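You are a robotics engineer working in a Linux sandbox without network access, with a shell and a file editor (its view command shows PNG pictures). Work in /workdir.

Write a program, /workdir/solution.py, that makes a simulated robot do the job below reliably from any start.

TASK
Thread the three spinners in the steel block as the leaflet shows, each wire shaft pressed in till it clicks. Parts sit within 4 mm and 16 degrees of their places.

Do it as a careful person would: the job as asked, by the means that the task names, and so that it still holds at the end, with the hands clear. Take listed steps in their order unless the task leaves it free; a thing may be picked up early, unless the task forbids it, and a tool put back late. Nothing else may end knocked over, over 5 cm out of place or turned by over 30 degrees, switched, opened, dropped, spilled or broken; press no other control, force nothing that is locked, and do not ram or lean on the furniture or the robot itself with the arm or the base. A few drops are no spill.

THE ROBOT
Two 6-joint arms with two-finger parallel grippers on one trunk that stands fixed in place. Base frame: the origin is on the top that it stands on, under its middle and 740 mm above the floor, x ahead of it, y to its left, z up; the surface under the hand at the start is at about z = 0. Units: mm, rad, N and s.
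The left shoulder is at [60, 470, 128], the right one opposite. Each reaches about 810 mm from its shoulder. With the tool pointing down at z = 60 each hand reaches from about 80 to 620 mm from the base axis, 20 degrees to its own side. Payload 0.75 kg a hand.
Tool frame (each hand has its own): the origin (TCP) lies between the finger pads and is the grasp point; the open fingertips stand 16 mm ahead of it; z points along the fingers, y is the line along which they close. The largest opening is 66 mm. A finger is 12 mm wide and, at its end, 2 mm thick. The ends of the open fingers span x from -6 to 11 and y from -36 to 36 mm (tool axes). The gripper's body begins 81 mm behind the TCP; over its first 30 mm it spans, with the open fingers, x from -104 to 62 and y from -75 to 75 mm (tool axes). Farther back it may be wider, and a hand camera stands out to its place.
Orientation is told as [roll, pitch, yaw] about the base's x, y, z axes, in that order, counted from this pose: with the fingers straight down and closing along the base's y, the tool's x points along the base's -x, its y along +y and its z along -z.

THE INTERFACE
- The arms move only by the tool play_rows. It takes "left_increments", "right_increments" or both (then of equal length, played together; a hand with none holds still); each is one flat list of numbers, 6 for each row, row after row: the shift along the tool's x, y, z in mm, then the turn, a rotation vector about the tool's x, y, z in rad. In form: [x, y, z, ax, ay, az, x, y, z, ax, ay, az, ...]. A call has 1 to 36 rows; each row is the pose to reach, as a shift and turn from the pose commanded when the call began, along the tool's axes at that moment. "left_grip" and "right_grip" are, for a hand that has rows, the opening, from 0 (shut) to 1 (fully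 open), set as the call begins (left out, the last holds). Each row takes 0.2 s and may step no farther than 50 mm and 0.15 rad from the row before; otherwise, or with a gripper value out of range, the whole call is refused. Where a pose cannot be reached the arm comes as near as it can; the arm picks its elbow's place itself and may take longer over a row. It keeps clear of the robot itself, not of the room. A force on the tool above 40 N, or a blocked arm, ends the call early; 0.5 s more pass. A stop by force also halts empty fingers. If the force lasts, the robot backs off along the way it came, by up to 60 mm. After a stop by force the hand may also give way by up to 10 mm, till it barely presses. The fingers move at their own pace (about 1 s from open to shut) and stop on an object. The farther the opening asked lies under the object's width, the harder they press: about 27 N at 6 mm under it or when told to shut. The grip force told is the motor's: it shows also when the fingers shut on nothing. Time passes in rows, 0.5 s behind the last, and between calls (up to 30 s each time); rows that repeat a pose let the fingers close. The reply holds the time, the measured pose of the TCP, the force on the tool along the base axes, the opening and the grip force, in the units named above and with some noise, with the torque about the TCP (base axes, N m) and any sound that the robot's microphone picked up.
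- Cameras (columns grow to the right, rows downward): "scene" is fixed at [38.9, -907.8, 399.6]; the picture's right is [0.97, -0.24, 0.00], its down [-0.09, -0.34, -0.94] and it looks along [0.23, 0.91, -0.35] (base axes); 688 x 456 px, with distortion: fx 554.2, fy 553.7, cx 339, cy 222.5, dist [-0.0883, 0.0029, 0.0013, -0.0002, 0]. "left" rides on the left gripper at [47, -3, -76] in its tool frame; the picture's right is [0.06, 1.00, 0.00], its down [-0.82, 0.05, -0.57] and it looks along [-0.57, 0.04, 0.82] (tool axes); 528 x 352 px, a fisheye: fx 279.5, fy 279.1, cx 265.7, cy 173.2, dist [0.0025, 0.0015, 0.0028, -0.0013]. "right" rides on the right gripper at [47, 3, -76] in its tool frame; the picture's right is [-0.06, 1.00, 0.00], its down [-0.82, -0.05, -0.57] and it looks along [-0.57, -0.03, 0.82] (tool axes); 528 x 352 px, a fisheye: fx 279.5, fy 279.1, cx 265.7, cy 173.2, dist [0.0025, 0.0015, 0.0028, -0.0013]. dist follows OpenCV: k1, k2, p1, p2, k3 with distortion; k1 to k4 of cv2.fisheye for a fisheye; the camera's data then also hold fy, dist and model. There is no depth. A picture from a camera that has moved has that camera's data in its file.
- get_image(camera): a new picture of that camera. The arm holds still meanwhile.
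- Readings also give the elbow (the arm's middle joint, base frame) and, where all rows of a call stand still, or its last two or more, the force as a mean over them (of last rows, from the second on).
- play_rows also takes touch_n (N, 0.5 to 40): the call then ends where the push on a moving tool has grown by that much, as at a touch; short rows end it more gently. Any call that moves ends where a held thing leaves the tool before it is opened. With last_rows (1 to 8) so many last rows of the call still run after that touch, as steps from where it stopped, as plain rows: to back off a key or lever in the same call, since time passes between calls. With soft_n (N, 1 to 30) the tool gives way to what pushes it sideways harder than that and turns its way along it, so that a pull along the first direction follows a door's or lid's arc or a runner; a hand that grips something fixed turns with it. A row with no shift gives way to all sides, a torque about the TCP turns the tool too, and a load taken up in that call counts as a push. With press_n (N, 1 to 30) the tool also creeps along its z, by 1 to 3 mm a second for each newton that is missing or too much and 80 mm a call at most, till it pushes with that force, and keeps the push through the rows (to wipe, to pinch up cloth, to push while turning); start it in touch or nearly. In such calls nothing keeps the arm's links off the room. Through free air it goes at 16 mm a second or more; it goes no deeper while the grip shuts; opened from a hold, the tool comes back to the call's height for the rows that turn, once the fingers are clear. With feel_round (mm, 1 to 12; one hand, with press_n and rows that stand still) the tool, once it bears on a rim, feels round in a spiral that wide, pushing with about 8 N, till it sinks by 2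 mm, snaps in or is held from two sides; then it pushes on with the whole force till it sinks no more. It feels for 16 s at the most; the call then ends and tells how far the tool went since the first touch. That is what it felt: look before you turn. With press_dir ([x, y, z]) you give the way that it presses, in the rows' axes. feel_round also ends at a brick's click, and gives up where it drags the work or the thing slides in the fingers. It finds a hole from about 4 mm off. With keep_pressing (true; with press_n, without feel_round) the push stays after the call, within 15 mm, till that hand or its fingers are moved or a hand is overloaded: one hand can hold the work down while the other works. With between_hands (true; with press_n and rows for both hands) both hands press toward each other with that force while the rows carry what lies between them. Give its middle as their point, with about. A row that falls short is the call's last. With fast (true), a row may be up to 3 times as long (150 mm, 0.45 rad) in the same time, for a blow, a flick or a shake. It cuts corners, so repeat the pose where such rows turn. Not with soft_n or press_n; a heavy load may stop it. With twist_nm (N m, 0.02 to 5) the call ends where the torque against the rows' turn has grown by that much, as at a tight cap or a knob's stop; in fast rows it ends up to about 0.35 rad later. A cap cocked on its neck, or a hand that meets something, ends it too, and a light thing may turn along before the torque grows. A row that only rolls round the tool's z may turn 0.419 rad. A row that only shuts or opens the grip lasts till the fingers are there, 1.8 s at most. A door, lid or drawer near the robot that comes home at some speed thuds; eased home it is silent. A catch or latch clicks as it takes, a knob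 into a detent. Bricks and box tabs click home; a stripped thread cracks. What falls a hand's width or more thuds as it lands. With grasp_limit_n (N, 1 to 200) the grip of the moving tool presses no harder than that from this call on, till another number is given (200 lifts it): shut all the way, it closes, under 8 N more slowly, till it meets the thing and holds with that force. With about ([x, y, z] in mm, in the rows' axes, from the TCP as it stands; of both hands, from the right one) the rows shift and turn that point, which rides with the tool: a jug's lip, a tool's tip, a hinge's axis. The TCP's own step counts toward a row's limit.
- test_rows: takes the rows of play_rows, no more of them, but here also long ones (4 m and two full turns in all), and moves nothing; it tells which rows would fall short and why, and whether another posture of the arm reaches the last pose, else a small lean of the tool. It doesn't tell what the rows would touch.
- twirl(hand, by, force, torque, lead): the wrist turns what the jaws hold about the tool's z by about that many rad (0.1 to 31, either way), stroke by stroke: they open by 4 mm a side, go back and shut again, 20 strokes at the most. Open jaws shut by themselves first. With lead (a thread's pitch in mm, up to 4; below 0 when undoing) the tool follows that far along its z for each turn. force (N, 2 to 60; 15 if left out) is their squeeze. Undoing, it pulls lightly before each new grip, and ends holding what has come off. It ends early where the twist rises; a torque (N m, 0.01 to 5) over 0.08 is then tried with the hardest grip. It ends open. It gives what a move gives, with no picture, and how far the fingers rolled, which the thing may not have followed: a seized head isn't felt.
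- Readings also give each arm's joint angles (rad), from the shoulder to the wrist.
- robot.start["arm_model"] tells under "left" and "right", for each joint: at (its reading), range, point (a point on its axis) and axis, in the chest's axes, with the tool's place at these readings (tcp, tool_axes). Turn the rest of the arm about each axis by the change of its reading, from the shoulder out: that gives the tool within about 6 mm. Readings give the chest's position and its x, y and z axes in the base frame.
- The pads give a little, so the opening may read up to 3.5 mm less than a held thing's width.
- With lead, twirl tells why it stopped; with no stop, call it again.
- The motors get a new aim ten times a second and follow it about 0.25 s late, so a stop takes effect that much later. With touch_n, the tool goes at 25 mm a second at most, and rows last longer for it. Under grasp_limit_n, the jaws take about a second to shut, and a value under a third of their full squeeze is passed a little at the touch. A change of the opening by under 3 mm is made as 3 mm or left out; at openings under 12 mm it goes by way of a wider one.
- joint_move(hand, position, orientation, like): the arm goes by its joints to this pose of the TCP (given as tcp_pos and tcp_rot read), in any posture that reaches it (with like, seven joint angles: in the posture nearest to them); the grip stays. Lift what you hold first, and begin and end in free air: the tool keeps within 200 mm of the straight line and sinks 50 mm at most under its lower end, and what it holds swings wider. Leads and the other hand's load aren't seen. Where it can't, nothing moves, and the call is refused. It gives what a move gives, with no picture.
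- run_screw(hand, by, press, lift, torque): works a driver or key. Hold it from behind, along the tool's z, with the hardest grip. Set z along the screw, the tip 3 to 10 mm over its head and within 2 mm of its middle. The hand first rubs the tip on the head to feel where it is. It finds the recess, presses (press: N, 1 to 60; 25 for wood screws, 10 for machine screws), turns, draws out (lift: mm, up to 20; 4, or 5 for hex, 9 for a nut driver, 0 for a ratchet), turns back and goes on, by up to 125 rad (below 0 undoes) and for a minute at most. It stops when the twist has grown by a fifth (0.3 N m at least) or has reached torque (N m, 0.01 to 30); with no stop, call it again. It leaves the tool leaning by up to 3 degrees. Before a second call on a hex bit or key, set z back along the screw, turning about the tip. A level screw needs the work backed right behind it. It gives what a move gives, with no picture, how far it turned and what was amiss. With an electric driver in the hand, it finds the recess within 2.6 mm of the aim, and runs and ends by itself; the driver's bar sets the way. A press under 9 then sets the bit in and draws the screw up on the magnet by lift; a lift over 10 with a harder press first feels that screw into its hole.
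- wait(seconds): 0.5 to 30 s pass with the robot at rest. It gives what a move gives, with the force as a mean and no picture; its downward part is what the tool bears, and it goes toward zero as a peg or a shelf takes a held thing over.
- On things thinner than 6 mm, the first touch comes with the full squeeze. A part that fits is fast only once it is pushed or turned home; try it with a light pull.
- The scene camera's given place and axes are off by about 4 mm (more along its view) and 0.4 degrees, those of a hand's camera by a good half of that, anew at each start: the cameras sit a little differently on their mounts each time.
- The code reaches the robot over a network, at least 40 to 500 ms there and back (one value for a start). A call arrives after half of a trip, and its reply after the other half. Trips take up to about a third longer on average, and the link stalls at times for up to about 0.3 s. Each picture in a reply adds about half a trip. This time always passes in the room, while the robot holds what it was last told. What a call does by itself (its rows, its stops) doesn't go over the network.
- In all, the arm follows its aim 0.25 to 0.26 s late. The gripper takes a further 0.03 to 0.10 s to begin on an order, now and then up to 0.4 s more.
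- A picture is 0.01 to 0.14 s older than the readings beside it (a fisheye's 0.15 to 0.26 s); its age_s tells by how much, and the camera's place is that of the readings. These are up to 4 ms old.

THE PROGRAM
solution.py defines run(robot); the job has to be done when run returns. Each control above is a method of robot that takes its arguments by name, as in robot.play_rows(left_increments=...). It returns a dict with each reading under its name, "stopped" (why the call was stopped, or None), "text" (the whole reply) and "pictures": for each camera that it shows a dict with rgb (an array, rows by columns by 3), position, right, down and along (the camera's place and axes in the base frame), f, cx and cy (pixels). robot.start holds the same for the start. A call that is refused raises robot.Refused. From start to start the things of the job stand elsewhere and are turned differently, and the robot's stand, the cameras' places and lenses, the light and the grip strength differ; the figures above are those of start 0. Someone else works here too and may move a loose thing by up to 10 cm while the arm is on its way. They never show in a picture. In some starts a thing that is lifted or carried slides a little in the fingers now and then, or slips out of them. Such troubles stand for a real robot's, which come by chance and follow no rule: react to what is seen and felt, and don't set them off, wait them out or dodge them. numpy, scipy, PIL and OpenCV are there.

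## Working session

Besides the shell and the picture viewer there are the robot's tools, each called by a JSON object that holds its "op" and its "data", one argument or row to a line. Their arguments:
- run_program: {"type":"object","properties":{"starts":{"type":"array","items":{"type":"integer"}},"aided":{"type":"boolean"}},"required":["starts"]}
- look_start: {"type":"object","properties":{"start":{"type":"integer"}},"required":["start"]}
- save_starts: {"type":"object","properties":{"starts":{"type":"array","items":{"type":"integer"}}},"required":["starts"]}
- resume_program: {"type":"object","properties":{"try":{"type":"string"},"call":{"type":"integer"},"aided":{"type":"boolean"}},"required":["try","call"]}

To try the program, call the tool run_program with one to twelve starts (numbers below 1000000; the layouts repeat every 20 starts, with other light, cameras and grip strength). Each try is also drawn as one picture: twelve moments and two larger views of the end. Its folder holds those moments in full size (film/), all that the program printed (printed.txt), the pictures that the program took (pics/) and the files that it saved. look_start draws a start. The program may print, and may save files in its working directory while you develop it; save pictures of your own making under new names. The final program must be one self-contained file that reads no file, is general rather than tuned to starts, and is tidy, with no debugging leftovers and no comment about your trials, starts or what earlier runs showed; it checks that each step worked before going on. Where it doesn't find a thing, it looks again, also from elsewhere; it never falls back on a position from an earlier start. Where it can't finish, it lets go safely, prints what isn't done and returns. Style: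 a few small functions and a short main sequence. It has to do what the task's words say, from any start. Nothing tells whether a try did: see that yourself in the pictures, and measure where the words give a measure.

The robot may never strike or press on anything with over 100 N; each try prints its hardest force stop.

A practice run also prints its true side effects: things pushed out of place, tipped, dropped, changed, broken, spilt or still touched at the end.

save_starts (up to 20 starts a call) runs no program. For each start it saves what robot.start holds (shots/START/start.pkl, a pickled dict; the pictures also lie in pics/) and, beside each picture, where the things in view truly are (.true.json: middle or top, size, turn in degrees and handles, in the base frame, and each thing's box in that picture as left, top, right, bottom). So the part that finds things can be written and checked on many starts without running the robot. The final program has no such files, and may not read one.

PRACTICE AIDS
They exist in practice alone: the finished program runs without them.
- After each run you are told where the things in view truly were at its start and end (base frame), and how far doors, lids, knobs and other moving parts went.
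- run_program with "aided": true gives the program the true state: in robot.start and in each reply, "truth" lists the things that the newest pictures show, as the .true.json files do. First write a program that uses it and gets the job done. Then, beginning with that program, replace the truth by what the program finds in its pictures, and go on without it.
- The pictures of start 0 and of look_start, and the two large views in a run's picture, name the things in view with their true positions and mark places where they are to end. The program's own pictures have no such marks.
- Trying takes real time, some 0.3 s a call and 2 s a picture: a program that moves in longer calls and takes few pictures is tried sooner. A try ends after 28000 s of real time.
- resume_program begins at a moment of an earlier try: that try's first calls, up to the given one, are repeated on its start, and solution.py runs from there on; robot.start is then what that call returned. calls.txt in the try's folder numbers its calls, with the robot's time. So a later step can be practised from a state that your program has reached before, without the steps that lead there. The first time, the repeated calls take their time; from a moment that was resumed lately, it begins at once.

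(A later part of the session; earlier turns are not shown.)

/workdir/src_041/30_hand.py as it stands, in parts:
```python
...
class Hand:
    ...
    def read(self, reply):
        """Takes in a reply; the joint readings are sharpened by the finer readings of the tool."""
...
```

```bash
cd /workdir && python3 dev/summ.py 041_start146 041_start147 041_start159 041_start152 | grep -v "wire  \|skirt  \|weight  " | cut -c1-240; sed -n '/^ 1832/,/=====/p' runs/041_start146/log.txt | cut -c1-170 | grep -v "loose s"
```

```text
## 041_start146
 1187 purple white bead      S.45#57(r20) h.37 h.32 T.30 x in O.58[0.9 ]#62
 1289 green yellow bead      S.44#63(r10) h.56 h.52 T.30 x in O.55[1.1 ]#68
 1388 orange black bead      S.43#69(r20) h.39 h.52 T.30 x in O.41[1.1 ]#74
 1491 purple purple bead     S.73#75(r20) h.73 h.54 T.30 x in O.59[0.3 ]#80
 1590 green gold blade       S.48#81(r30) h.53 h.59 T.30 x in O.56[0.4 0]#86
 1698 align green {}        
 1698 orange gold blade      shift S.47#87(r-40) h.33 S.57#90(r20) h.56 h.62 T.30 x in O.45[3.3 1]#95 !!the gold blade has not
       O.01[2.5 -21]#96 O.38[4.0 -0]#97 S.45#98(r-0) shift S.35#99(r40) h.62 S.57#102(r40) S.56#103(r40) S.55#104(r40) h.54 h.45 T.30 x in O.57[0.8 90]#109
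 2270 align orange {}        turn-90 S.54#110(r-0) O.44[2.4 1]#112
 2334 purple silver blade    shift S.25#113 S.26#114 S.43#115(r-60) S.45#116(r-50) S.25#117 S.29#118 S.44#119(r60) S.28#120(r50) S.51#121(r40) h.51 h.69 T.30 x in O.60[0.5 30]#126
 2629 align purple {}        turn-30 S.21#127 S.37#128(r-10) O.47[0.3 -1]#130
 2709 green red bead         S.68#131(r20) h.62 h.73 T.30 x in O.70[1.5 ]#136
 2806 orange white bead      S.48#137(r20) h.35 h.37 T.30 x in O.58[2.4 ]#142
 2918 purple red bead        S.68#143(r20) h.59 h.71 T.30 x in O.71[1.1 ]#148
 3012 align purple {'look_first': O.60[0.2 1]#149
 3027 align green {'look_first': O.50[0.8 0]#150
 3043 align orange {'look_first': O.42[3.3 2]#151
## 041_start147
       S.50#23(l40) h.41 h.46 T.30 x in O.42[1.3 ]#28
 1201 purple white bead      S.29#63 S.29#64 S.32#65(r40) h.26 h.32 T.30 x in O.56[1.3 ]#70
 1293 green yellow bead      S.38#71(r30) h.38 h.48 T.30 x in O.47[0.4 ]#76
 1379 orange black bead      S.51#77(r20) h.55 h.64 T.30 x in O.46[-0.3 ]#82
 1466 purple purple bead     S.73#83(r50) h.67 h.79 T.30 x in O.65[0.8 ]#88
 1556 green gold blade       shift S.34#89(r40) h.33 S.59#92(r40) h.46 h.50 T.30 x in O.53[-0.4 83]#97
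 1698 align green {}         turn-83 S.25#98 S.37#99(l-0) O.54[0.1 1]#101
 1761 orange gold blade      S.00#102 S.00#103 S.00#104 !!the gold blade is not
       shift S.54#105(r70) h.59 S.59#108(r30) h.47 h.59 T.30 x in O.64[2.6 -0]#113
 2102 align orange {}       
 2102 purple silver blade    S.62#114(r40) h.60 h.54 T.30 xx in O.72[0.1 60]#120
 2210 align purple {}        turn-61 S.25#121 S.29#122 S.23#123(l10) !!the fingers missed the silver
       O.46[-0.7 64]#124 turn-65 S.24#125 S.29#126(l0) O.60[0.2 -4]#128
 2450 green red bead         S.57#129(r30) h.55 h.67 T.30 x in O.66[0.8 ]#134
 2540 orange white bead      S.37#135(r20) h.24 h.32 T.30 x in O.52[0.5 ]#140
 2628 purple red bead        S.57#141(r40) h.56 h.59 T.30 x in O.72[0.8 ]#146
 2705 align purple {'look_first': O.52[0.3 -10]#147
 2716 align green {'look_first': O.60[-0.1 1]#148
 2728 align orange {'look_first': O.55[-1.1 -3]#149
## 041_start159
       S.35#39(l20) h.34 h.55 T.30 x in O.55[1.1 ]#44
 1177 orange black bead      S.50#62(r10) h.50 h.55 T.30 x in O.41[0.3 ]#67
 1264 green yellow bead      S.45#68(r20) h.57 h.44 T.30 x in O.46[-0.8 ]#73
 1357 purple white bead      S.44#74(r20) h.36 h.36 T.30 x in O.55[-1.7 ]#79
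 1445 orange gold blade      S.50#80(r60) h.43 h.59 T.30 xxx in O.50[-1.0 -3]#87
 1557 align orange {}       
 1557 green gold blade       shift S.54#88(r-60) h.50 S.60#91(r20) S.59#92(r20) h.55 h.64 T.30 x in O.50[-0.7 -2]#97
 1711 align green {}        
 1711 purple purple bead     S.77#98(r20) h.75 h.75 T.30 x in O.75[-1.1 ]#103
 1809 orange white bead      S.48#104(r10) h.29 h.24 T.30 x in O.58[0.8 ]#109
 1899 green red bead         S.65#110(r20) h.64 h.69 T.30 x in O.70[-0.6 ]#115
 1983 purple silver blade    S.62#116(r40) h.42 h.53 T.30 xx in O.11[-14.7 -125]#122 O.01[42.6 82]#123 O.01[42.1 -153]#124 !!the silver blade has not
       O.01[-3.5 109]#125 O.02[26.9 -92]#126 !!no silver blade in sight
       O.03[-11.5 -107]#127 O.01[1.4 32]#128 !!no way to grasp the
       O.02[-10.5 -106]#129 O.01[5.4 30]#130 !!no way to grasp the
       O.09[-16.6 -86]#131 O.04[-9.3 99]#132 shift S.02#133 S.01#134 S.01#135 !!the silver blade is not
       O.01[-0.6 -13]#136 O.10[40.3 -48]#137 shift S.04#138 S.07#139 S.08#140 !!the silver blade is not
       O.01[-4.5 -114]#141 O.01[28.2 -84]#142 !!no way to grasp the
      
## 041_start152
 1434 purple white bead      S.35#78 S.33#79(r20) h.25 h.28 T.30 x in O.60[0.1 ]#84
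 1540 green yellow bead      S.32#85(r20) h.37 h.56 T.30 x in O.57[-0.1 ]#90
 1642 orange black bead      S.44#91(r30) h.55 h.63 T.30 x in O.61[-0.6 ]#96
 1743 purple purple bead     S.75#97(r10) h.72 h.52 T.30 x in O.71[0.5 ]#102
 1849 green gold blade       S.48#103(r40) h.34 h.42 T.30 xxx T.30 x in O.48[0.3 84]#113
 2002 align green {}         turn-84 S.42#114(l0) O.57[-0.1 1]#116
 2058 orange gold blade      shift S.42#117(r-60) h.25 S.60#120(l50) h.51 h.62 T.30 xxwx T.30 xwxwx in O.54[-0.3 1]#132
 2401 align orange {}       
 2401 purple silver blade    S.01#133 S.00#134 S.00#135 !!the silver blade is not
       S.01#136 S.00#137 S.00#138 !!the silver blade is not
       S.01#139 S.00#140 S.00#141 !!the silver blade is not
       S.01#142 S.00#143 S.01#144 !!the silver blade is not
       S.01#145 S.01#146 S.01#147 !!the silver blade is not
       S.01#148 S.00#149 S.00#150 !!the silver blade is not
       S.01#151 S.00#152 S.00#153 !!the silver blade is not
      
 1832   seated [0.4 0.3 1.3] 7.2
 1848   on station score 0.45 match 0.52 off [-0.6 -1.0  3.3] tilt 3.8 heading 1.3 #95
 1855 !!!!! the gold blade has not come to its seat ['attempt']
 2030   on station score 0.01 match 0.26 off [0.8 1.0 2.5] tilt 3.1 heading -21.0 #96
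 2040   on station score 0.38 match 0.48 off [0.1 0.5 4.0] tilt 1.0 heading -0.8 #97
 2048  plan right gold blade at [156.8  -5.5 118.8] tilt 1 cost 4.0 w8 op21 lean 0 slant 1 pad [-0.0  8.0]
 2062   sharpen gold blade score 0.45 match 0.53 moved [ 1.1  0.1 -0.8] turned 1.9 tilt 2.3 low 83.8 #98
 2062   replanned right gold blade at [157.9  -4.7 118.2] tilt 2 cost 8.4 w8 op21 lean -0 slant 2 pad [0.0 8.0]
 2072  plan right gold blade at [157.9  -4.7 118.2] tilt 2 cost 10.0 w8 op21 lean -0 slant 2 pad [0.0 8.0]
 2072  shift right gold blade at [157.9  -4.7 118.2] tilt 2 cost 3.4 w8 op21 lean 40 slant 39 pad [ 2.5 10.5]
 2088   sharpen gold blade score 0.35 match 0.54 moved [-0.1  0.0 -0.7] turned 2.0 tilt 1.4 low 83.0 #99
 2088   replanned right gold blade at [157.4  -5.3 117.7] tilt 1 cost 1.1 w8 op21 lean 40 slant 39 pad [ 5.0 10.5]
 2104   shut 7.2 off [0.8 0.4 0.8] [-0.1  0.0 -0.1]
 2104   in hand y -0.4 #100
 2107   held score 0.62 match 0.73 moved [ 0.0  0.2 -1.0] turned [ 1.5 -0.1  0.0] y 0.17 lean 40 op 7.2 #101
 2107   lay down [ 402.0 -330.4   34.5] tilt 2
 2138  plan right gold blade at [ 401.8 -330.3   34.8] tilt 2 cost 2.8 w8 op21 lean 0 slant 2 pad [2.5 8.0]
 2152   sharpen gold blade score 0.57 match 0.67 moved [ -4.3  -1.9 -15.5] turned 46.8 tilt 49.1 low -0.7 #102
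 2152   replanned right gold blade at [ 394.3 -332.4    2.3] tilt 49 cost 6.1 w8 op21 lean 40 slant 9 pad [ 5.0 12.5]
 2160   sharpen gold blade score 0.56 match 0.65 moved [-0.1 -0.1  0.2] turned 1.4 tilt 49.5 low -0.6 #103
 2160   replanned right gold blade at [ 394.2 -332.3    2.4] tilt 49 cost 6.1 w8 op21 lean 40 slant 10 pad [ 5.0 12.5]
 2170  plan right gold blade at [ 394.2 -332.3    2.4] tilt 49 cost 6.0 w8 op21 lean 40 slant 10 pad [ 5.0 12.5]
 2184   sharpen gold blade score 0.55 match 0.63 moved [ 0.1  0.0 -0.2] turned 0.3 tilt 49.6 low -0.9 #104
 2184   replanned right gold blade at [ 394.3 -332.3    2.1] tilt 50 cost 6.0 w8 op21 lean 40 slant 10 pad [ 5.0 12.5]
 2199   shut 7.2 off [ 0.5 -0.6  0.2] [0.1 0.1 0.1]
 2199   in hand y 0.6 #105
 2202   held score 0.54 match 0.62 moved [-0.8  0.1  0.5] turned [-0.5 -0.0 -0.3] y 0.13 lean 40 op 7.2 #106
 2202   descent cost 2.0 heading 84 above 1
 2219   held score 0.45 match 0.60 moved [-1.3  0.1  0.5] turned [-0.7  0.0 -1.1] y 0.08 lean 40 op 7.2 #107
 2219   target match 0.30 moved [0.5 0.5 0.0] #108
 2219   descent cost 2.1 heading 90 above 1
 2230   hover [-0.4  0.0  2.8]
 2232    depth 2 [-0.1 -0.7  1.3]
 2235    depth 5.5 [-0.0 -0.4  1.6]
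 2238    depth 9.5 [ 0.3 -0.8  1.7]
 2244    apart [1.7 0.2] [-0.3  0.0  0.5]
 2250   seated [-0.2  0.3  0.7] 7.2
 2263   on station score 0.57 match 0.63 off [-0.0  1.0  0.8] tilt 0.2 heading 90.3 #109
 2270 ===== align orange {}
```

```bash
cd /workdir && sed -n '/===== purple silver/,$p' runs/041_start159/log.txt | cut -c1-170 | grep -v "loose s" | head -70
```

```text
 1983 ===== purple silver blade cpu 145 calls 980
 1983  plan right silver blade at [ 287.1 -353.0   14.6] tilt 50 cost 3.8 w8 op21 lean 40 slant 10 pad [ 5.0 12.5]
 1995   sharpen silver blade score 0.62 match 0.71 moved [ 1.8  0.6 -0.1] turned 1.9 tilt 49.2 low 12.0 #116
 1995   replanned right silver blade at [ 288.7 -352.2   14.9] tilt 49 cost 3.3 w8 op21 lean 40 slant 9 pad [ 5.0 12.5]
 2016   shut 7.3 off [ 0.9 -2.1 -0.7] [-0.0 -0.0 -0.0]
 2016   in hand y 2.1 #117
 2019   held score 0.42 match 0.60 moved [-0.7  0.1  1.4] turned [-0.8  0.0 -0.9] y 0.11 lean 40 op 7.3 #118
 2019   descent cost 0.5 heading -0 above 1
 2036   held score 0.53 match 0.74 moved [-1.4  0.3  0.3] turned [-0.1  0.1 -1.6] y 0.25 lean 40 op 7.3 #119
 2036   target match 0.30 moved [-0.0  0.1  0.0] #120
 2036   descent cost 0.5 heading -0 above 1
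 2054   hover [ 0.7 -1.6  0.8]
 2056    depth 2 [-0.7  0.3  3.3]
 2058    depth 5.5 [0.8 0.1 4.3]
 2060   held score 0.49 match 0.68 moved [-0.8  0.2 -0.1] turned [ 0.3  0.1 -1.4] y 0.20 lean 40 op 7.3 #121
 2076   hover [ 0.4 -1.0  2.9]
 2078    depth 2 [0.3 0.1 0.3]
 2080    depth 5.5 [-0.4 -0.0  3.5]
 2082    depth 9.5 [-1.2  1.0  3.4]
 2088    apart [ 6.2 -2.2] [4.3 2.0 4.1]
 2092   seated [ 6.0 -2.2  3.0] 7.2
 2103   on station score 0.11 match 0.27 off [  2.2   1.5 -14.7] tilt 5.4 heading -125.8 #122
 2110   on station score 0.01 match 0.20 off [ 0.3 -0.4 42.6] tilt 1.7 heading 82.0 #123
 2119   on station score 0.01 match 0.22 off [-0.6 -1.1 42.1] tilt 1.5 heading -153.6 #124
 2128 !!!!! the silver blade has not come to its seat ['attempt']
 2265   on station score 0.01 match 0.23 off [-2.5  1.0 -3.5] tilt 3.9 heading 109.9 #125
 2273   on station score 0.02 match 0.41 off [ 2.0 -2.0 26.9] tilt 8.6 heading -92.5 #126
 2283 !!!!! no silver blade in sight ['attempt', 'fetch']
 2425   on station score 0.03 match 0.26 off [  1.3  -0.2 -11.5] tilt 0.7 heading -107.9 #127
 2438   on station score 0.01 match 0.20 off [-2.3  1.6  1.4] tilt 5.0 heading 32.5 #128
 2445  plan None
 2445  plan None
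 2445  plan None
 2445  plan None
 2445  plan None
 2445 !!!!! no way to grasp the silver blade ['attempt', 'fetch']
 2602   on station score 0.02 match 0.26 off [  1.1  -0.3 -10.5] tilt 0.6 heading -106.2 #129
 2602   narrow way 6.0
 2617   narrow way 6.0
 2630   on station score 0.01 match 0.20 off [-2.6  0.1  5.4] tilt 3.8 heading 30.8 #130
 2637  plan None
 2637  plan None
 2637  plan None
 2637  plan None
 2637  plan None
 2637 !!!!! no way to grasp the silver blade ['attempt', 'fetch']
 2797   on station score 0.09 match 0.36 off [  0.8  -4.7 -16.6] tilt 6.1 heading -86.6 #131
 2809   on station score 0.04 match 0.21 off [-0.4  0.2 -9.3] tilt 4.9 heading 99.1 #132
 2816  plan None
 2816  shift left silver blade at [255.2  39.3  32.6] tilt 113 cost 22.0 w8 op16 lean 100 slant 40 pad [-5.5 14.5]
 2828   sharpen silver blade score 0.02 match 0.29 moved [ 0.9  6.9 20.0] turned 25.9 tilt 107.6 low 34.2 #133
 2835   sharpen silver blade score 0.01 match 0.25 moved [ 3.1 -6.2 10.4] turned 145.3 tilt 47.8 low 20.0 #134
 2842   sharpen silver blade score 0.01 match 0.24 moved [ 1.4 -2.4 10.7] turned 144.1 tilt 53.6 low 20.7 #135
 2842 !!!!! the silver blade is not where it was ['attempt', 'fetch', 'pick_up', 'look_and_plan']
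 2986   on station score 0.01 match 0.23 off [-0.0  3.1 -0.6] tilt 5.3 heading -13.1 #136
 2992   on station score 0.10 match 0.42 off [-1.6 -1.6 40.3] tilt 2.2 heading -48.4 #137
 3001  plan left silver blade at [311.9   5.0  36.6] tilt 114 cost 7.7 w8 op21 lean 80 slant 49 pad [ 2.5 12.5]
 3001  shift left silver blade at [311.9   5.0  36.6] tilt 114 cost 2.9 w8 op21 lean -110 slant 44 pad [ 2.5 10.5]
 3010   sharpen silver blade score 0.04 match 0.31 moved [-7.5 -7.0 -1.7] turned 162.0 tilt 49.8 low 21.0 #138
 3016   sharpen silver blade score 0.07 match 0.31 moved [-1.2 -0.6  3.2] turned 179.0 tilt 54.8 low 24.4 #139
 3022   sharpen silver blade score 0.08 match 0.30 moved [ 0.7 -7.0 -0.9] turned 179.0 tilt 53.1 low 21.1 #140
 3022 !!!!! the silver blade is not where it was ['attempt', 'fetch', 'pick_up', 'look_and_plan']
 3170   on station score 0.01 match 0.32 off [ 0.5  0.8 -4.5] tilt 3.1 heading -114.6 #141
 3177   on station score 0.01 match 0.38 off [-0.2 -1.3 28.2] tilt 7.9 heading -84.3 #142
 3187  plan None
 3187  plan None
 3187  plan None
 3187  plan None
 3187  plan None
 3187 !!!!! no way to grasp the silver blade ['attempt', 'fetch']
```

```bash
cd /workdir && cat > dev/t78.py <<'E'
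import sys,re,glob,numpy as np
np.set_printoptions(precision=1,suppress=True,linewidth=200)
rows=[]
for f in sorted(sum([glob.glob('/workdir/runs/%s_*/log.txt'%r) for r in sys.argv[1:]],[])):
    L=open(f).read().splitlines(); part=''
    for i,l in enumerate(L):
        if '=====' in l: part=' '.join(l.split()[3:5])
        if ' apart ' in l:
            v=[np.array(x.split(),float) for x in re.findall(r'\[(.*?)\]',l)]
            d=np.array(re.findall(r'\[(.*?)\]',L[i-1])[0].split(),float)
            seated=np.array(re.findall(r'\[(.*?)\]',L[i+1])[0].split(),float) if i+1<len(L) and 'seated' in L[i+1] else None
            on=[float(x.split()[4]) for x in L[i+2:i+5] if 'on station' in x] if seated is not None else []
            rows.append((f.split('/')[-2][4:],l.split()[0],part,v[0],v[1],d,seated,max(on,default=-1)))
print(len(rows))
for r in rows:
    if r[3][0]>4.5 or abs(r[3][1])>1.5 or np.linalg.norm(r[4][:2])>2.2 or (r[6] is not None and (np.linalg.norm(r[6][:2])>2.2 or r[7]<0.25)): print(*r)
A=np.array([r[3][0] for r in rows]); print(np.histogram(A,np.arange(-1,13))[0])
E
python3 dev/t78.py 034 041 032
```

```text
545
start1 1048 black bead [ 5.7 -0. ] [ 1.1 -0.2 -1.5] [ 0.  -1.  -0.9] None -1
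start1 1275 white bead [1.4 0.9] [-0.6 -0.4  0.7] [ 0.7  0.2 -1.6] [0.6 0.3 1.5] 0.22
start1 1369 gold blade [5.4 0.6] [-0.3 -0.5 -1.6] [-0.3 -0.1  0.1] None -1
start1 1393 gold blade [5.7 0.3] [0.5 0.1 0.1] [-1.2  0.5  0.8] None -1
start1 1519 gold blade [7.4 0.2] [ 0.1 -0.1 -0.7] [-0.  -0.1  0.6] None -1
start1 1549 gold blade [ 9.4 -1.4] [ 2.2 -0.2 -0.2] [ 1.8 -0.3  2.5] None -1
start1 1569 gold blade [ 9.3 -0.4] [1.1 0.2 1. ] [ 0.1 -0.5  1.8] None -1
start1 1632 gold blade [ 5.9 -0.6] [0.2 0.2 0.3] [-0.7  0.2  1.8] None -1
start1 1659 gold blade [ 5.4 -0. ] [-0.2  0.3 -0. ] [-0.3  1.4  2. ] None -1
start1 2249 white bead [ 1.6 -0.5] [-0.5 -0.9 -0.5] [-0.1  0.2  1.7] [0.5 0.4 1.4] 0.16
start10 1053 brass weight [6.  0.9] [-0.3  0.4 -3.9] [-0.4 -0.3 -3.1] None -1
start10 1072 brass weight [7.1 0.1] [-0.   0.  -1.1] [ 0.3  1.  -2.8] None -1
start10 1094 brass weight [ 6.8 -0.6] [ 0.7 -1.5 -0.5] [-0.3 -1.   0.6] None -1
start10 1122 brass weight [ 6.7 -0.4] [ 0.1 -1.1  1. ] [0.7 0.2 0.5] None -1
start10 1177 brass weight [ 7.2 -0.2] [-0.1 -0.8 -0.5] [ 0.3 -1.1 -0.9] None -1
start10 1196 brass weight [ 7.6 -0.8] [ 0.6 -0.1  1.7] [0.1 0.3 1.2] None -1
start10 1252 brass weight [6.8 0.8] [-0.6  0.2  0.3] [ 0.4 -0.3  1.9] None -1
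start13 836 green skirt [5.9 0.1] [ 0.5 -0.2  0.3] [ 0.8  0.4 -0.4] None -1
start13 1486 brass weight [ 4.7 -0.7] [ 1.1 -1.5  0.5] [0.1 0.8 1.1] None -1
start13 1508 brass weight [5.1 0. ] [ 0.3  0.6 -0.7] [ 0.8 -0.1  1.7] None -1
start13 2235 gold blade [5.3 0.2] [ 0.2 -0.6  1.7] [0.1 0.5 2.3] None -1
start13 2294 gold blade [ 6.4 -0.1] [ 0.3 -0.2 -0.4] [-0.1 -0.3  3.1] None -1
start13 2376 gold blade [ 5.7 -0.1] [ 0.6 -0.2  0.6] [-1.2 -0.6  3.1] None -1
start13 2420 gold blade [11.4 -0.3] [2.5 0.3 2.2] [0.2 0.4 3.6] None -1
start13 2468 gold blade [ 5.7 -0.5] [ 0.4  0.1 -0. ] [0.4 1.1 1.7] None -1
start13 3239 white bead [3.  0.6] [-0.3 -0.   4.5] [-0.2 -0.5  2.6] [-0.3  0.3  3.4] 0.12
start13 3583 silver blade [ 4.6 -0.9] [-0.   0.3  2.8] [0.2 0.3 2.7] [-0.2 -0.2  4. ] 0.18
start14 1123 white bead [ 2.2 -0.8] [ 0.1 -0.4  4.7] [-0.4  0.4 -0.8] [ 0.1 -0.3 -0. ] 0.2
start14 1214 yellow bead [6.2 0. ] [-0.1 -0.4 -0.3] [0.2 0.7 1.7] None -1
start14 1236 yellow bead [ 5.3 -0.3] [ 0.2 -0.3 -1.8] [ 0.5 -0.4 -2.5] None -1
start14 1269 yellow bead [ 6.4 -0. ] [-0.1 -0.3 -2.5] [-0.7  0.1  0.2] None -1
start14 1310 yellow bead [ 5.7 -0.4] [-0.5 -0.6  3. ] [-0.1  0.4  1. ] None -1
start14 1333 yellow bead [5.5 0.1] [-0.1 -0.3  1.5] [1.6 0.1 3.1] None -1
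start14 1413 yellow bead [ 5.5 -0.6] [ 0.3 -0.5 -0.4] [ 0.3  0.7 -0.6] None -1
start14 1436 yellow bead [ 9.2 -0.5] [-0.5 -0.8  0.5] [-3.1  1.4 -0.9] None -1
start14 1459 yellow bead [10.5  1.2] [ 0.5 -0.7 -0.3] [ 2.2 -1.4 -1.2] None -1
start14 1494 yellow bead [5.8 0.3] [ 0.  -0.1  0.3] [-0.3 -0.3 -1.3] None -1
start14 1516 yellow bead [5.3 0.4] [ 0.7 -0.2  1.2] [ 0.3 -0.6  0.6] None -1
start14 1833 yellow bead [ 6.1 -0.3] [-0.4  0.7  0.7] [0.9 0.  0.7] None -1
start14 2032 purple bead [ 4.7 -0.3] [ 0.  -0.4  1.5] [-0.1 -0.4 -1.1] None -1
start14 2453 silver blade [1.5 0.3] [-0.4  0.2 -1.6] [ 0.3 -0.5  1.3] [-0.1  0.1  2.6] 0.2
start14 2852 red bead [6.9 0.6] [0.2 0.5 1.9] [-0.3  0.4  0.6] None -1
start14 2885 red bead [6.4 0.2] [ 0.   0.2 -1.3] [ 0.4 -0.  -1.4] None -1
start14 2934 red bead [ 7. -1.] [-0.4 -0.5 -2.2] [-0.3 -0.6  2.4] None -1
start14 3016 red bead [7.8 0.8] [ 0.2  1.1 -1.5] [ 1.1  1.  -0.6] None -1
start14 3052 red bead [ 9.  -0.1] [-0.2 -0.6 -1.5] [ 1.7 -1.6  1.6] None -1
start14 3085 red bead [6.8 0.4] [-0.2 -0.2 -1.3] [-0.1 -0.2  2.4] None -1
start14 3155 red bead [7.7 0.2] [ 0.4 -1.  -0.2] [ 3.1 -0.7  1.3] None -1
start14 3410 red bead [6.4 0.3] [-0.1  0.3  1.4] [-0.7 -0.5  0.5] None -1
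start14 3436 red bead [ 6.3 -0.3] [ 0.  -0.3  0.1] [ 0.1 -0.3  0.7] None -1
start14 3481 red bead [ 5.6 -1.1] [-0.2 -1.6  0.3] [-0.5  0.5 -2.1] None -1
start14 3556 red bead [6.7 0.2] [-0.   0.6 -1.4] [0.5 0.3 1. ] None -1
start14 3592 red bead [8.7 0.5] [ 0.2  0.4 -1.6] [ 2.  -1.8  0.1] None -1
start14 3625 red bead [6.9 0.5] [ 0.  -0.6  0.6] [0.4 0.4 2.6] None -1
start14 3668 red bead [5.5 0.8] [0.4 0.5 2. ] [-0.8  0.9  1.4] None -1
start16 1423 brass weight [ 1.5 -0.5] [-0.1  1.5 -3.8] [-0.7 -1.1  0.9] [3.7 1.6 7.9] 0.58
start17 1351 purple skirt [ 5.9 -0.5] [ 0.3 -0.9 -3.7] [ 0.3 -0.2  0.8] None -1
start17 1371 purple skirt [ 6.5 -0.7] [-0.1 -1.  -0.6] [-1.2 -0.4  0.6] None -1
start17 1861 white bead [2.6 0.1] [-0.5 -0.3  2.2] [-0.1 -0.3  0.7] [ 0.4  1.  -0.6] 0.13
start17 2391 white bead [ 1.6 -0.7] [ 0.1 -0.5  1.4] [0.2 0.5 4. ] [-0.2 -0.1  3.9] 0.18
start17 2555 silver blade [ 5.4 -0.5] [ 0.1  0.1 -0.5] [ 0.4 -0.   1. ] None -1
start17 2577 silver blade [ 5.9 -0. ] [-0.2 -0.  -0.8] [-0.9  0.6  0.8] None -1
start17 2596 silver blade [ 6.5 -0.5] [ 0.4  0.4 -0.4] [ 1.3 -0.4 -0.2] None -1
start17 2628 silver blade [6.2 1.2] [ 0.2  0.1 -2.1] [ 0.3 -0.8  1.3] None -1
start17 2701 silver blade [7.  0.2] [-0.1  0.1  1. ] [-0.2 -0.8 -1.5] None -1
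start17 2771 silver blade [5.7 0.2] [ 0.5  0.3 -0.9] [ 0.2  0.  -1.7] None -1
start17 2802 silver blade [6.1 0.5] [ 0.7 -0.8 -1.1] [ 1.1 -0.6  0. ] None -1
start17 3053 silver blade [6.3 0.4] [-0.2  0.1 -1.1] [ 0.  -0.  -0.3] None -1
start17 3072 silver blade [ 5.5 -0.4] [-0.1  0.6 -1.8] [-1.2  0.3  0. ] None -1
start17 3141 silver blade [7.3 0.2] [-0.5  0.1 -1.1] [-2.1  0.6  1.5] None -1
start17 3256 silver blade [6.3 1. ] [ 0.5 -0.4  2.1] [ 0.3 -0.2  2.3] None -1
start17 3302 silver blade [6.7 0.3] [-0.2 -0.2  0. ] [-2.3  0.  -0.3] None -1
start17 3548 silver blade [6.7 0.2] [-0.   0.1 -0.5] [ 0.4 -0.1 -0. ] None -1
start17 3571 silver blade [ 6.7 -0.5] [-0.2  0.8 -2.3] [-1.   0.2 -0.4] None -1
start17 3625 silver blade [5.8 0.2] [ 0.2 -0.2 -0.9] [ 0.4 -0.2 -0. ] None -1
start17 3644 silver blade [ 6.5 -0.5] [-0.7  0.2 -2.1] [-1.8  0.5 -0.3] None -1
start17 3701 silver blade [ 6.5 -0.7] [-0.3  0.7 -1.6] [-1.4  0.8  0.6] None -1
start17 3724 silver blade [ 8.3 -0.3] [ 0.1  0.6 -2. ] [-0.4 -0.1 -2.1] None -1
start17 3765 silver blade [ 7.4 -0.5] [ 0.1  0.8 -1.5] [0.  0.2 0.8] None -1
start17 3802 silver blade [5.9 0.2] [ 0.3  0.1 -1. ] [ 0.7 -0.4  0.7] None -1
start17 4051 silver blade [ 6.7 -0.5] [ 0.3  0.6 -1. ] [ 0.4 -0.2 -0.5] None -1
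start17 4070 silver blade [ 5.9 -0.4] [-0.1  0.4 -5.9] [-0.7  0.5 -1.6] None -1
start17 4114 silver blade [4.8 0.3] [ 0.2  0.  -1.2] [ 0.7  0.4 -1.3] None -1
start17 4136 silver blade [6.4 0.4] [-0.  -0.2 -3.4] [-1.6  0.4 -1.2] None -1
start17 4190 silver blade [4.5 0.7] [-0.  -0.2  0.8] [-0.2 -0.3  0.6] [-0.1  0.2  1. ] 0.11
start18 713 purple skirt [6.2 0.2] [-0.4  0.7 -0.4] [-0.   0.5  1.5] None -1
start18 735 purple skirt [ 6.9 -0.2] [-0.9  0.4  2.1] [-0.9 -0.  -0.5] None -1
start18 816 purple skirt [ 6.8 -0.6] [ 0.2 -0.4  3.1] [-0.5 -0.7  0.9] None -1
start18 889 purple skirt [7.2 1.5] [ 1.  -0.9  1.2] [-0.   0.3 -0.4] None -1
start18 912 purple skirt [5.6 0.2] [-0.2  0.1  0.1] [-1.5 -1.5  2.5] None -1
start18 1239 purple skirt [ 8.1 -0.1] [ 0.   0.1 -0.9] [-0.3  1.4 -1.7] None -1
start18 1266 purple skirt [6.3 1.2] [ 1.2 -0.9  2.6] [-0.4  0.3 -0.9] None -1
start18 1326 purple skirt [6.2 0.2] [-0.5  0.1 -0.2] [0.  0.8 0.3] None -1
start18 1356 purple skirt [5.1 0.7] [ 0.1 -0.2  0.7] [-0.4 -0.1  0. ] None -1
start18 1466 purple skirt [ 6.8 -0.7] [-1.   0.8  2.1] [-1.1  0.8 -0.4] None -1
start18 2458 white bead [ 2.5 -0.3] [-0.6 -0.9 -2. ] [-0.4  0.3  1.8] [-0.2  0.1  3.6] 0.1
start18 3054 white bead [3.  0.3] [ 1.   0.6 -1.8] [-0.  -0.1 -1. ] [-0.2 -0.6 -0.2] 0.19
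start18 3596 silver blade [3.5 0.1] [ 0.5  0.3 -1.6] [ 0.2 -0.7 -2.7] [-0.1  0.7 -0. ] 0.15
start19 1205 white bead [0.4 0.3] [ 1.1  0.2 -0.1] [ 0.7 -0.5 -2.8] [-0.5  0.1 -1. ] 0.2
start19 1336 gold blade [ 5.3 -0.4] [ 0.1  0.2 -2.1] [-0.9  0.8  0.5] None -1
start19 1385 gold blade [10.4 -0.6] [-0.1  0.5 -0.2] [-0.6  0.6  1. ] None -1
start19 1410 gold blade [ 5.3 -1. ] [1.1 1.1 0.8] [-0.   1.   0.7] None -1
start19 1468 gold blade [10.4  0.3] [-0.   0.2  0.3] [0.2 0.5 0.6] None -1
start19 1489 gold blade [ 4.8 -0.3] [ 0.   0.2 -1.4] [ 0.  -0.2  1.8] None -1
start19 1518 gold blade [5.  1.2] [-0.4 -0.2 -1.7] [-0.8  0.2  1.5] None -1
start2 525 green skirt [5.8 0.3] [-0.4  0.2 -0.6] [-0.5 -0.2  0.4] None -1
start2 556 green skirt [ 6.8 -0.2] [ 1.4  0.2 -0.4] [ 0.5 -0.   0.2] None -1
start2 617 green skirt [ 5.4 -0.2] [ 0.2 -0.3 -1.8] [ 0.2 -0.7 -0.7] None -1
start2 690 green skirt [6.3 0.2] [ 0.3  0.4 -1.1] [0.7 0.5 0.5] None -1
start2 709 green skirt [ 5.7 -0.4] [ 0.6 -1.   0.2] [1.7 1.1 1.9] None -1
start2 728 green skirt [5.9 0.4] [ 0.2  1.1 -1.3] [-0.4  0.7  1.8] None -1
start2 760 green skirt [6.5 0. ] [ 0.1  0.1 -0.9] [-0.3 -0.6  0.7] None -1
start2 1432 green skirt [ 5.  -0.8] [ 0.9 -1.5 -5.7] [-0.1  0.1  0.4] None -1
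start2 1451 green skirt [ 5.1 -0.8] [ 1.3 -1.  -4.8] [ 0.2 -0.2  0.7] None -1
start2 1506 green skirt [ 5.2 -0.1] [ 0.4 -0.3 -0.3] [ 0.2 -0.2 -0.5] None -1
start2 1525 green skirt [ 4.8 -0.4] [ 0.6 -0.5 -0.2] [1.1 0.4 1.6] None -1
start2 1583 green skirt [4.6 0.6] [ 0.1  0.4 -0.7] [0.2 0.4 1.4] [-0.5  0.7  0.4] 0.55
start2 2210 gold blade [ 4.8 -0.7] [ 0.5  1.  -0.7] [-0.1  0.5 -4.3] None -1
start2 2243 gold blade [ 4.9 -0.2] [ 0.8 -0.   0.5] [ 0.4 -0.3  0.1] None -1
start2 2272 gold blade [ 5.3 -0.2] [ 0.1  0.5 -0.5] [-0.1 -0.  -2.4] None -1
start2 2291 gold blade [ 5.1 -0.5] [ 0.6  0.6 -0.7] [-1.9  1.5  1.3] None -1
start2 2340 gold blade [ 5.4 -0.2] [0.7 0.  0.1] [ 1.1 -0.2  1.4] None -1
start2 2360 gold blade [5.6 0.8] [-0.4 -0.5 -0.7] [-1.3 -0.5  0.7] None -1
start2 2413 gold blade [5.5 0.1] [ 0.3 -0.2 -0.5] [-0.4 -0.2 -0.5] None -1
start2 2433 gold blade [5.5 0. ] [-0.1  0.4  1.2] [-0.1  0.9  2.4] None -1
start2 2466 gold blade [4.6 0.5] [-0.5  0.3  1.2] [-2.   1.1  0.6] None -1
start2 2696 gold blade [ 5.4 -0. ] [ 0.1  0.5 -6.4] [-0.2 -0.2 -2.8] None -1
start2 2716 gold blade [5.5 0.3] [-0.3  0.2 -1. ] [-0.9  0.2  2.3] None -1
start2 2756 gold blade [ 5.2 -0.3] [ 0.7  0.2 -1.3] [-0.4 -0.1  0.6] None -1
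start2 2825 gold blade [4.9 0.2] [-0.2  0.6 -1.1] [-1.2 -0.2 -0.2] None -1
start2 2882 gold blade [5.6 0.6] [-0.4 -0.1 -2.5] [ 0.2 -0.1  2.8] None -1
start6 566 green skirt [ 4.6 -0.2] [0.1 0.4 3.4] [0.8 0.3 0.3] None -1
start6 1115 brass weight [ 5.8 -0. ] [ 0.1 -0.2 -2.5] [ 0.1 -0.4  0.3] None -1
start6 1134 brass weight [5.5 0.9] [ 0.4  0.2 -4.2] [ 0.9  0.5 -3.4] None -1
start6 1175 brass weight [ 6.2 -0.2] [ 0.  -0.4  1.7] [-0.3 -0.2  2. ] None -1
start6 1234 brass weight [ 4.8 -0.1] [-0.2 -1.   0.7] [-0.7 -0.4  1.1] None -1
start6 1308 brass weight [ 7.4 -0.5] [ 0.  -0.4  0.2] [ 0.5 -0.2  1.3] None -1
start6 1344 brass weight [ 8.9 -0.5] [-0.1 -0.6  0.2] [-0.5  1.   0.7] None -1
start6 1388 brass weight [ 7.2 -0. ] [ 0.1 -0.3  0.4] [-1.6 -0.1  0.3] None -1
start6 1714 white bead [ 4.  -0.3] [-0.  -0.3  3.5] [-0.4 -1.1  1.5] [0.2 0.7 3.9] 0.2
start6 1875 black bead [6.2 0.9] [0.3 0.1 1.1] [ 0.9  0.6 -0.2] None -1
start6 1900 black bead [ 7.5 -0.3] [ 0.4  0.4 -0.4] [1.1 0.  0.2] None -1
start6 1925 black bead [ 6.8 -0.1] [-0.4 -0.2 -1.1] [-0.1  0.2 -1. ] None -1
start6 1965 black bead [ 5.7 -0.5] [-0.1 -0.3 -1.9] [ 0.4 -0.2 -2.4] None -1
start6 2050 black bead [ 5.2 -0.5] [0.1 0.5 1.9] [ 0.7  0.6 -1.5] None -1
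start6 2078 black bead [ 5. -0.] [ 0.2 -0.5  0.6] [-0.8  0.6  0.5] None -1
start6 2113 black bead [ 9.4 -1.4] [0.9 1.1 0.3] [-2.8  2.2  0.7] None -1
start6 2145 black bead [ 5.4 -0.2] [-0.1  0.1  1.9] [-0.5  0.1 -0.6] None -1
start6 2332 gold blade [ 6.3 -0.1] [-0.6 -0.7  2.5] [-0.1  0.3  2.2] None -1
start6 2350 gold blade [5.9 0.2] [-0.3  0.2  2. ] [ 1.  -0.3  1.6] None -1
start6 2368 gold blade [4.6 0. ] [-0.9  0.3  0.4] [-0.4  0.6  0.1] [ 0.2 -0.4  1.9] 0.62
start6 2638 silver blade [ 6.7 -0.9] [-0.2 -0.2 -0.7] [ 0.2 -0.3 -3.3] None -1
start6 2656 silver blade [ 5.6 -0.3] [-0.3 -0.4  0.3] [ 1.9 -0.6  0.8] None -1
start6 2679 silver blade [5.9 0.6] [0.5 1.  3.2] [ 0.1  0.3 -0.6] None -1
start6 2713 silver blade [4.6 0.3] [-0.2  0.2 -0.7] [ 0.5 -0.1 -0.7] [0.1 0.2 1.7] 0.12
start6 2789 red bead [4.8 0.3] [ 0.5  0.4 -2.1] [ 0.7  0.4 -2.4] None -1
start6 2807 red bead [5.4 0.3] [ 0.1  0.2 -2.3] [-0.1  0.6 -1.9] None -1
start6 2833 red bead [ 5.2 -1.1] [1.5 0.2 0.4] [0.5 0.4 3. ] None -1
start6 2867 red bead [ 5.1 -0.1] [ 0.5 -0.3  0.5] [-0.3 -0.2 -0.1] None -1
start6 2966 red bead [ 9.6 -0.5] [ 1.   1.  -0.9] [-1.9  2.3  2. ] None -1
start6 2995 red bead [ 4.8 -1. ] [0.7 1.  1.9] [ 0.9 -0.1  2.5] None -1
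start6 3272 red bead [ 7.5 -0.2] [0.2 0.6 3.3] [-0.5 -0.2 -0.8] None -1
start6 3295 red bead [4.9 0.9] [0.1 0.8 2.5] [ 0.3 -0.2  1.6] None -1
start6 3334 red bead [ 6.9 -0.2] [-0.1  1.  -0.5] [-0.4 -0.3  0.8] None -1
start6 3396 red bead [8.8 0.3] [0.1 0.6 1.2] [-1.1 -0.4  0.5] None -1
start6 3418 red bead [7.4 1. ] [ 0.4  1.6 -1.5] [ 0.6  0.5 -0.8] None -1
start6 3448 red bead [11.5 -0.6] [-0.1 -1.3  0. ] [-3.7 -1.  -0.9] None -1
start6 3502 red bead [5.6 0.5] [-0.   1.3 -0.7] [-0.5 -0.3  1.6] None -1
start6 3530 red bead [ 6.6 -0.3] [-0.4 -1.2 -1.6] [ 0.8 -0.9 -0.6] None -1
start6 4030 white bead [ 5.7 -0.2] [0.1 0.  0.7] [-0.1 -0.  -0.1] None -1
start6 4072 white bead [ 6.4 -0.6] [ 0.   0.1 -0.9] [-0.1 -0.6 -1.3] None -1
start6 4091 white bead [5.9 0.2] [ 0.2  0.3 -1.3] [-0.9  1.1 -0.3] None -1
start6 4145 white bead [4.6 0.5] [ 0.8 -0.2 -1. ] [-0.6 -0.2 -0.6] [-0.1  0.6  1.5] 0.15
start122 1467 gold blade [ 4.7 -0.3] [ 0.3  0.1 -2. ] [-0.4  0.1  1. ] [ 0.4  0.4 -0.1] 0.52
start130 734 orange skirt [ 5.5 -0.2] [-0.6  0.5 -0.2] [ 0.5  0.6 -0.8] [0.8 0.4 0.7] 0.44
start132 1152 white bead [ 6.2 -1. ] [ 0.9 -0.1 -1.2] [0.1 0.5 1.5] [-0.5 -0.   2.1] 0.57
start134 708 orange skirt [ 4.7 -0. ] [ 0.8 -0.1  1. ] [-1.  -0.7  3.7] [-0.6  0.6  0.2] 0.46
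start134 1482 gold blade [ 5.9 -0.5] [-0.6 -0.  -1.3] [-0.7 -0.  -3.6] [ 0.1  0.1 -0.1] 0.67
start134 1632 gold blade [6.5 0.6] [-0.2  0.2  2. ] [-0.5 -0.2 -1.1] [ 0.7 -0.1  1.1] 0.64
start134 1936 red bead [6.5 0.5] [-0.2 -0.3  3. ] [-0.   0.1  1.7] [ 0.  -0.1  0.4] 0.71
start134 2025 white bead [ 7.3 -0.1] [-0.  -0.4  3. ] [-0.4 -0.3  1.7] [-0.2 -0.1  1.4] 0.54
start138 799 purple skirt [ 6.3 -0.3] [ 0. -1. -1.] [0.8 0.1 1.2] [-0.3  0.2  0.7] 0.51
start138 1142 brass weight [5.4 0.1] [-0.  -0.7  0.6] [ 0.6 -0.  -0. ] [0.4 0.  0.8] 0.64
start139 799 brass weight [ 3.3 -0.2] [-1.9  0.1  8.4] [0.5 0.1 3.5] [-3.9 -4.  12.8] 0.0
start140 831 purple skirt [ 5.5 -0.6] [-0.5 -0.9  0.9] [-0.  -0.2  0.3] [ 0.7  0.4 -0. ] 0.49
start144 1312 white bead [9.6 0.2] [0.2 1.  0.1] [-0.1 -1.2 -3.8] None -1
start144 1336 white bead [7.1 0.5] [0.4 0.6 1. ] [ 1.  -0.8 -0.3] [ 0.1 -0.2  0.6] 0.51
start144 1691 purple bead [ 6.5 -0.3] [-0.4 -0.3  0.4] [ 0.2 -0.   0.1] [ 0.  -0.3  0.4] 0.74
start144 1866 gold blade [5.  0.1] [ 0.3 -0.2 -2.1] [ 0.4 -0.5  0. ] [-0.2  0.4  2.8] 0.52
start145 910 brass weight [ 4.7 -0. ] [-0.1  0.6  2.1] [0.5 0.5 1. ] [0.5 0.1 1.5] 0.68
start145 1068 brass weight [ 4.9 -0.2] [-0.1  0.5  0.6] [0.8 0.2 0.2] [ 0.6 -0.3 -1.6] 0.57
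start146 566 purple skirt [5.4 0.9] [ 0.1 -0.3  6.3] [-0.7 -0.2  3.6] [ 1.4 -0.   6.5] 0.57
start146 1464 black bead [ 6.8 -0.4] [-0.5 -0.2 -0.9] [-0.  -0.7 -3. ] [-0.2  0.4  0.6] 0.41
start146 1673 gold blade [ 6.6 -0. ] [-0.3  0.5  0.2] [ 0.1 -0.4 -1.5] [0.5 0.1 1.5] 0.56
start146 1827 gold blade [5.5 0.2] [-0.3 -0.3  2.2] [ 0.7 -0.2 -0.6] [0.4 0.3 1.3] 0.45
start146 2605 silver blade [ 6.2 -0.1] [-0.2 -0.5 -0.4] [ 0.1 -0.1  0.7] [0.1 0.1 0.2] 0.6
start146 2782 red bead [6.6 0.4] [0.3 0.1 3.2] [ 0.2  0.3 -2. ] [-0.1 -0.2  2.8] 0.7
start146 2892 white bead [ 5.3 -0.8] [-1.3 -1.1  2.6] [0.2 0.  0.3] [0.2 0.1 2.7] 0.58
start147 2076 gold blade [5.6 1. ] [-0.2  0.6  1.7] [0.3 0.7 3.2] [ 0.4 -0.6  2.9] 0.64
start150 828 orange skirt [ 5.7 -0.1] [-0.1 -0.1 -2.5] [-0.8 -0.7 -1.9] [ 0.1 -0.   1.2] 0.39
start150 1341 brass weight [ 5.7 -0.2] [-0.4  0.4  5.6] [-0.  -0.   2.1] [ 0.5 -0.4  5.4] 0.59
start150 3214 gold blade [6.7 0.5] [ 0.9 -0.2 -0.6] [-0.   0.3 -1. ] [-0.1 -0.1  2. ] 0.55
start152 2229 gold blade [ 9.2 -0.9] [-2.2  2.4 -0.6] [-2.   1.2  1.9] None -1
start152 2312 gold blade [ 9.2 -2.4] [-3.6  2.2  0.7] [-2.1  2.   1.3] None -1
start152 2345 gold blade [10.1 -0.9] [-2.2  2.2 -1.1] [-2.3  0.9  0.8] None -1
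start155 1759 gold blade [ 5.3 -0.6] [ 0.2 -0.7 -0.4] [ 1.1 -0.4  1.5] [0.5 0.1 5. ] 0.47
start159 1151 brass weight [4.8 0.9] [-0.2 -0.7  1.1] [-0.1 -0.5 -1.3] [1.  0.8 2.4] 0.58
start159 1535 gold blade [ 5.2 -1.1] [1.1 1.1 1.5] [0.3 1.1 2.6] [-0.1  0.1  3.2] 0.5
start159 1689 gold blade [ 5.7 -0.1] [ 0.2 -0.4  0.4] [-0.4 -0.5  0. ] [0.4 0.2 2.2] 0.5
start159 2088 silver blade [ 6.2 -2.2] [4.3 2.  4.1] [-1.2  1.   3.4] [ 6.  -2.2  3. ] 0.11
[  0   4  91 141  88  50  77  56  18   5   9   4   2]
```

```bash
cd /workdir && for r in 152 150 146 147 144; do echo "### $r"; grep -A6 ' slide ' runs/041_start$r/log.txt | cut -c1-170 | head -24; done
```

```text
### 152
 2401  slide silver blade [ 402.7 -187.2    5.7] by [ 32.5 -78.5  -2.4] cost 1.8 slant 0
 2418    at [1.2 0.1 6.7]
 2426    at [-1.2 -0.1 -3.9]
 2434  plan right silver blade at [ 437.8 -265.0    3.3] tilt 48 cost 5.6 w8 op21 lean 40 slant 8 pad [ 5.0 12.5]
 2445   sharpen silver blade score 0.01 match 0.10 moved [ 1.4 -1.9  2.1] turned 146.1 tilt 102.0 low 3.1 #133
 2455   sharpen silver blade score 0.00 match 0.13 moved [-18.1   1.3  10.7] turned 149.5 tilt 98.4 low 12.7 #134
 2465   sharpen silver blade score 0.00 match 0.09 moved [-10.5   6.7   9.5] turned 21.4 tilt 47.8 low 9.4 #135
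--
 2616  slide silver blade [ 403.1 -187.5    6.2] by [ 32.5 -78.5  -3.4] cost 1.5 slant 0
 2644    at [2.7 0.1 4.8]
 2652    at [ 0.1 -2.0 -4.2]
 2660  plan right silver blade at [ 438.0 -265.3    3.3] tilt 48 cost 5.5 w8 op21 lean 40 slant 8 pad [ 5.0 12.5]
 2671   sharpen silver blade score 0.01 match 0.10 moved [ -0.1   1.4 -12.9] turned 170.9 tilt 113.6 low -7.7 #136
 2678   sharpen silver blade score 0.00 match 0.09 moved [-9.8  6.5 10.0] turned 18.1 tilt 49.6 low 9.7 #137
 2690   sharpen silver blade score 0.00 match 0.09 moved [-10.2   5.2  19.6] turned 26.2 tilt 61.6 low 15.1 #138
--
 2834  slide silver blade [ 403.4 -188.7    5.8] by [ 32.5 -78.5  -3.0] cost 1.3 slant 0
 2862    at [1.5 0.1 5.4]
 2870    at [-1.2 -0.3 -4.2]
 2878  plan right silver blade at [ 438.1 -266.4    3.3] tilt 48 cost 6.0 w8 op21 lean 40 slant 8 pad [ 5.0 12.5]
 2888   sharpen silver blade score 0.01 match 0.10 moved [-3.1  8.1 -7.1] turned 9.6 tilt 46.7 low -7.6 #139
 2896   sharpen silver blade score 0.00 match 0.08 moved [-6.3  7.8 -2.2] turned 12.2 tilt 46.8 low -3.2 #140
 2907   sharpen silver blade score 0.00 match 0.10 moved [-11.0   4.9  18.8] turned 27.4 tilt 61.8 low 13.8 #141
--
### 150
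 2197  slide gold blade [ 408.2 -329.3    3.0] by [ 28.3 -28.3  -5.7] cost 0.8 slant 0
 2212    at [0.9 0.2 6.0]
 2216    at [ 1.9 -0.5 -0.6]
 2223  plan right gold blade at [ 434.5 -358.4    3.3] tilt 48 cost 10.0 w8 op21 lean -60 slant 12 pad [-3.0 12.5]
 2223  shift right gold blade at [ 434.5 -358.4    3.3] tilt 48 cost 0.8 w8 op21 lean -40 slant 8 pad [ 0.0 12.5]
 2233   sharpen gold blade score 0.15 match 0.20 moved [-20.2  19.3   9.2] turned 22.8 tilt 62.8 low 3.9 #106
 2243   sharpen gold blade score 0.12 match 0.19 moved [-17.8  19.3   7.8] turned 23.4 tilt 63.4 low 2.1 #107
--
 2275  slide gold blade [ 410.6 -329.0    4.8] by [  0.0 -40.0  -4.5] cost 0.8 slant 0
 2291    at [ 3.7 -2.0  6.1]
 2296    at [-0.8 -0.4 -3.9]
 2304  plan right gold blade at [ 410.8 -376.5    3.3] tilt 48 cost 10.2 w8 op21 lean -60 slant 12 pad [-3.0 12.5]
 2314   sharpen gold blade score 0.00 match 0.00 moved [-3.6  0.3 -1.1] turned 110.9 tilt 61.6 low -6.2 #110
 2321   sharpen gold blade score 0.00 match 0.06 moved [-8.3 16.9 -5.5] turned 67.8 tilt 49.6 low -5.6 #111
 2330   sharpen gold blade score 0.01 match 0.07 moved [ -0.3  16.8 -12.2] turned 166.3 tilt 99.4 low -14.1 #112
--
 2488  slide gold blade [ 410.9 -326.8    3.7] by [  9.6 -23.1  -3.1] cost 1.0 slant 0
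 2515    at [1.2 0.7 8.2]
 2519    at [ 0.4 -2.5 -0.1]
 2526  plan right gold blade at [ 420.2 -355.7    3.3] tilt 48 cost 9.3 w8 op21 lean -60 slant 12 pad [-3.0 12.5]
 2526  shift right gold blade at [ 420.2 -355.7    3.3] tilt 48 cost 0.8 w8 op21 lean -40 slant 8 pad [-0.0 12.5]
 2536   sharpen gold blade score 0.52 match 0.62 moved [-8.4 16.4  1.0] turned 27.6 tilt 51.3 low 0.5 #113
 2536   replanned right gold blade at [ 412.0 -329.3    3.6] tilt 51 cost 11.6 w8 op21 lean -60 slant 31 pad [-5.5 14.5]
--
### 146
 2334  slide silver blade [ 274.0 -248.1   14.6] by [23.1 -9.6  0.6] cost 6.2 slant 30
 2359    at [0.4 1.2 7.3]
 2363    at [ 0.3  0.1 -0.9]
 2374  plan right silver blade at [ 297.1 -257.7   15.3] tilt 48 cost 9.9 w8 op21 lean 60 slant 20 pad [10.0 14.5]
 2374  shift right silver blade at [ 297.1 -257.7   15.3] tilt 48 cost 5.6 w8 op21 lean 60 slant 20 pad [10.0 14.5]
 2387   sharpen silver blade score 0.25 match 0.43 moved [-20.6   4.8  -8.8] turned 170.7 tilt 136.3 low 1.2 #113
 2396   sharpen silver blade score 0.26 match 0.80 moved [-23.0   9.8  -0.3] turned 1.7 tilt 47.9 low 11.7 #114
--
 2432  slide silver blade [ 274.1 -247.9   14.9] by [23.1 -9.6  0.3] cost 6.3 slant 30
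 2458    at [1.2 0.9 6.7]
 2462    at [ 0.4 -0.2 -0.1]
 2473  plan right silver blade at [ 297.2 -257.4   15.3] tilt 48 cost 9.9 w8 op21 lean 60 slant 20 pad [10.0 14.5]
 2486   sharpen silver blade score 0.25 match 0.43 moved [-21.4   4.0  -9.8] turned 171.7 tilt 135.9 low 0.5 #117
 2494   sharpen silver blade score 0.29 match 0.80 moved [-23.6   9.3  -0.3] turned 1.6 tilt 47.8 low 11.6 #118
 2504   sharpen silver blade score 0.44 match 0.78 moved [-23.7   9.3  -0.3] turned 1.5 tilt 47.9 low 11.6 #119
### 147
 1761  slide gold blade [ 385.3 -193.8   14.5] by [-85.0   0.0   1.9] cost 3.9 slant 30
 1779    at [0.1 0.7 6.4]
 1786    at [-0.2 -1.0 -2.8]
 1794  plan right gold blade at [ 300.3 -193.6   15.3] tilt 48 cost 6.8 w8 op21 lean 40 slant 8 pad [ 5.0 12.5]
 1809   sharpen gold blade score 0.00 match 0.11 moved [  6.8  24.7 -16.6] turned 39.5 tilt 52.1 low -9.2 #102
 1816   sharpen gold blade score 0.00 match 0.09 moved [ 6.1 11.5  8.8] turned 167.1 tilt 154.5 low 8.9 #103
 1822   sharpen gold blade score 0.00 match 0.11 moved [ 5.6 13.7  3.4] turned 174.3 tilt 157.3 low 4.4 #104
### 144
```

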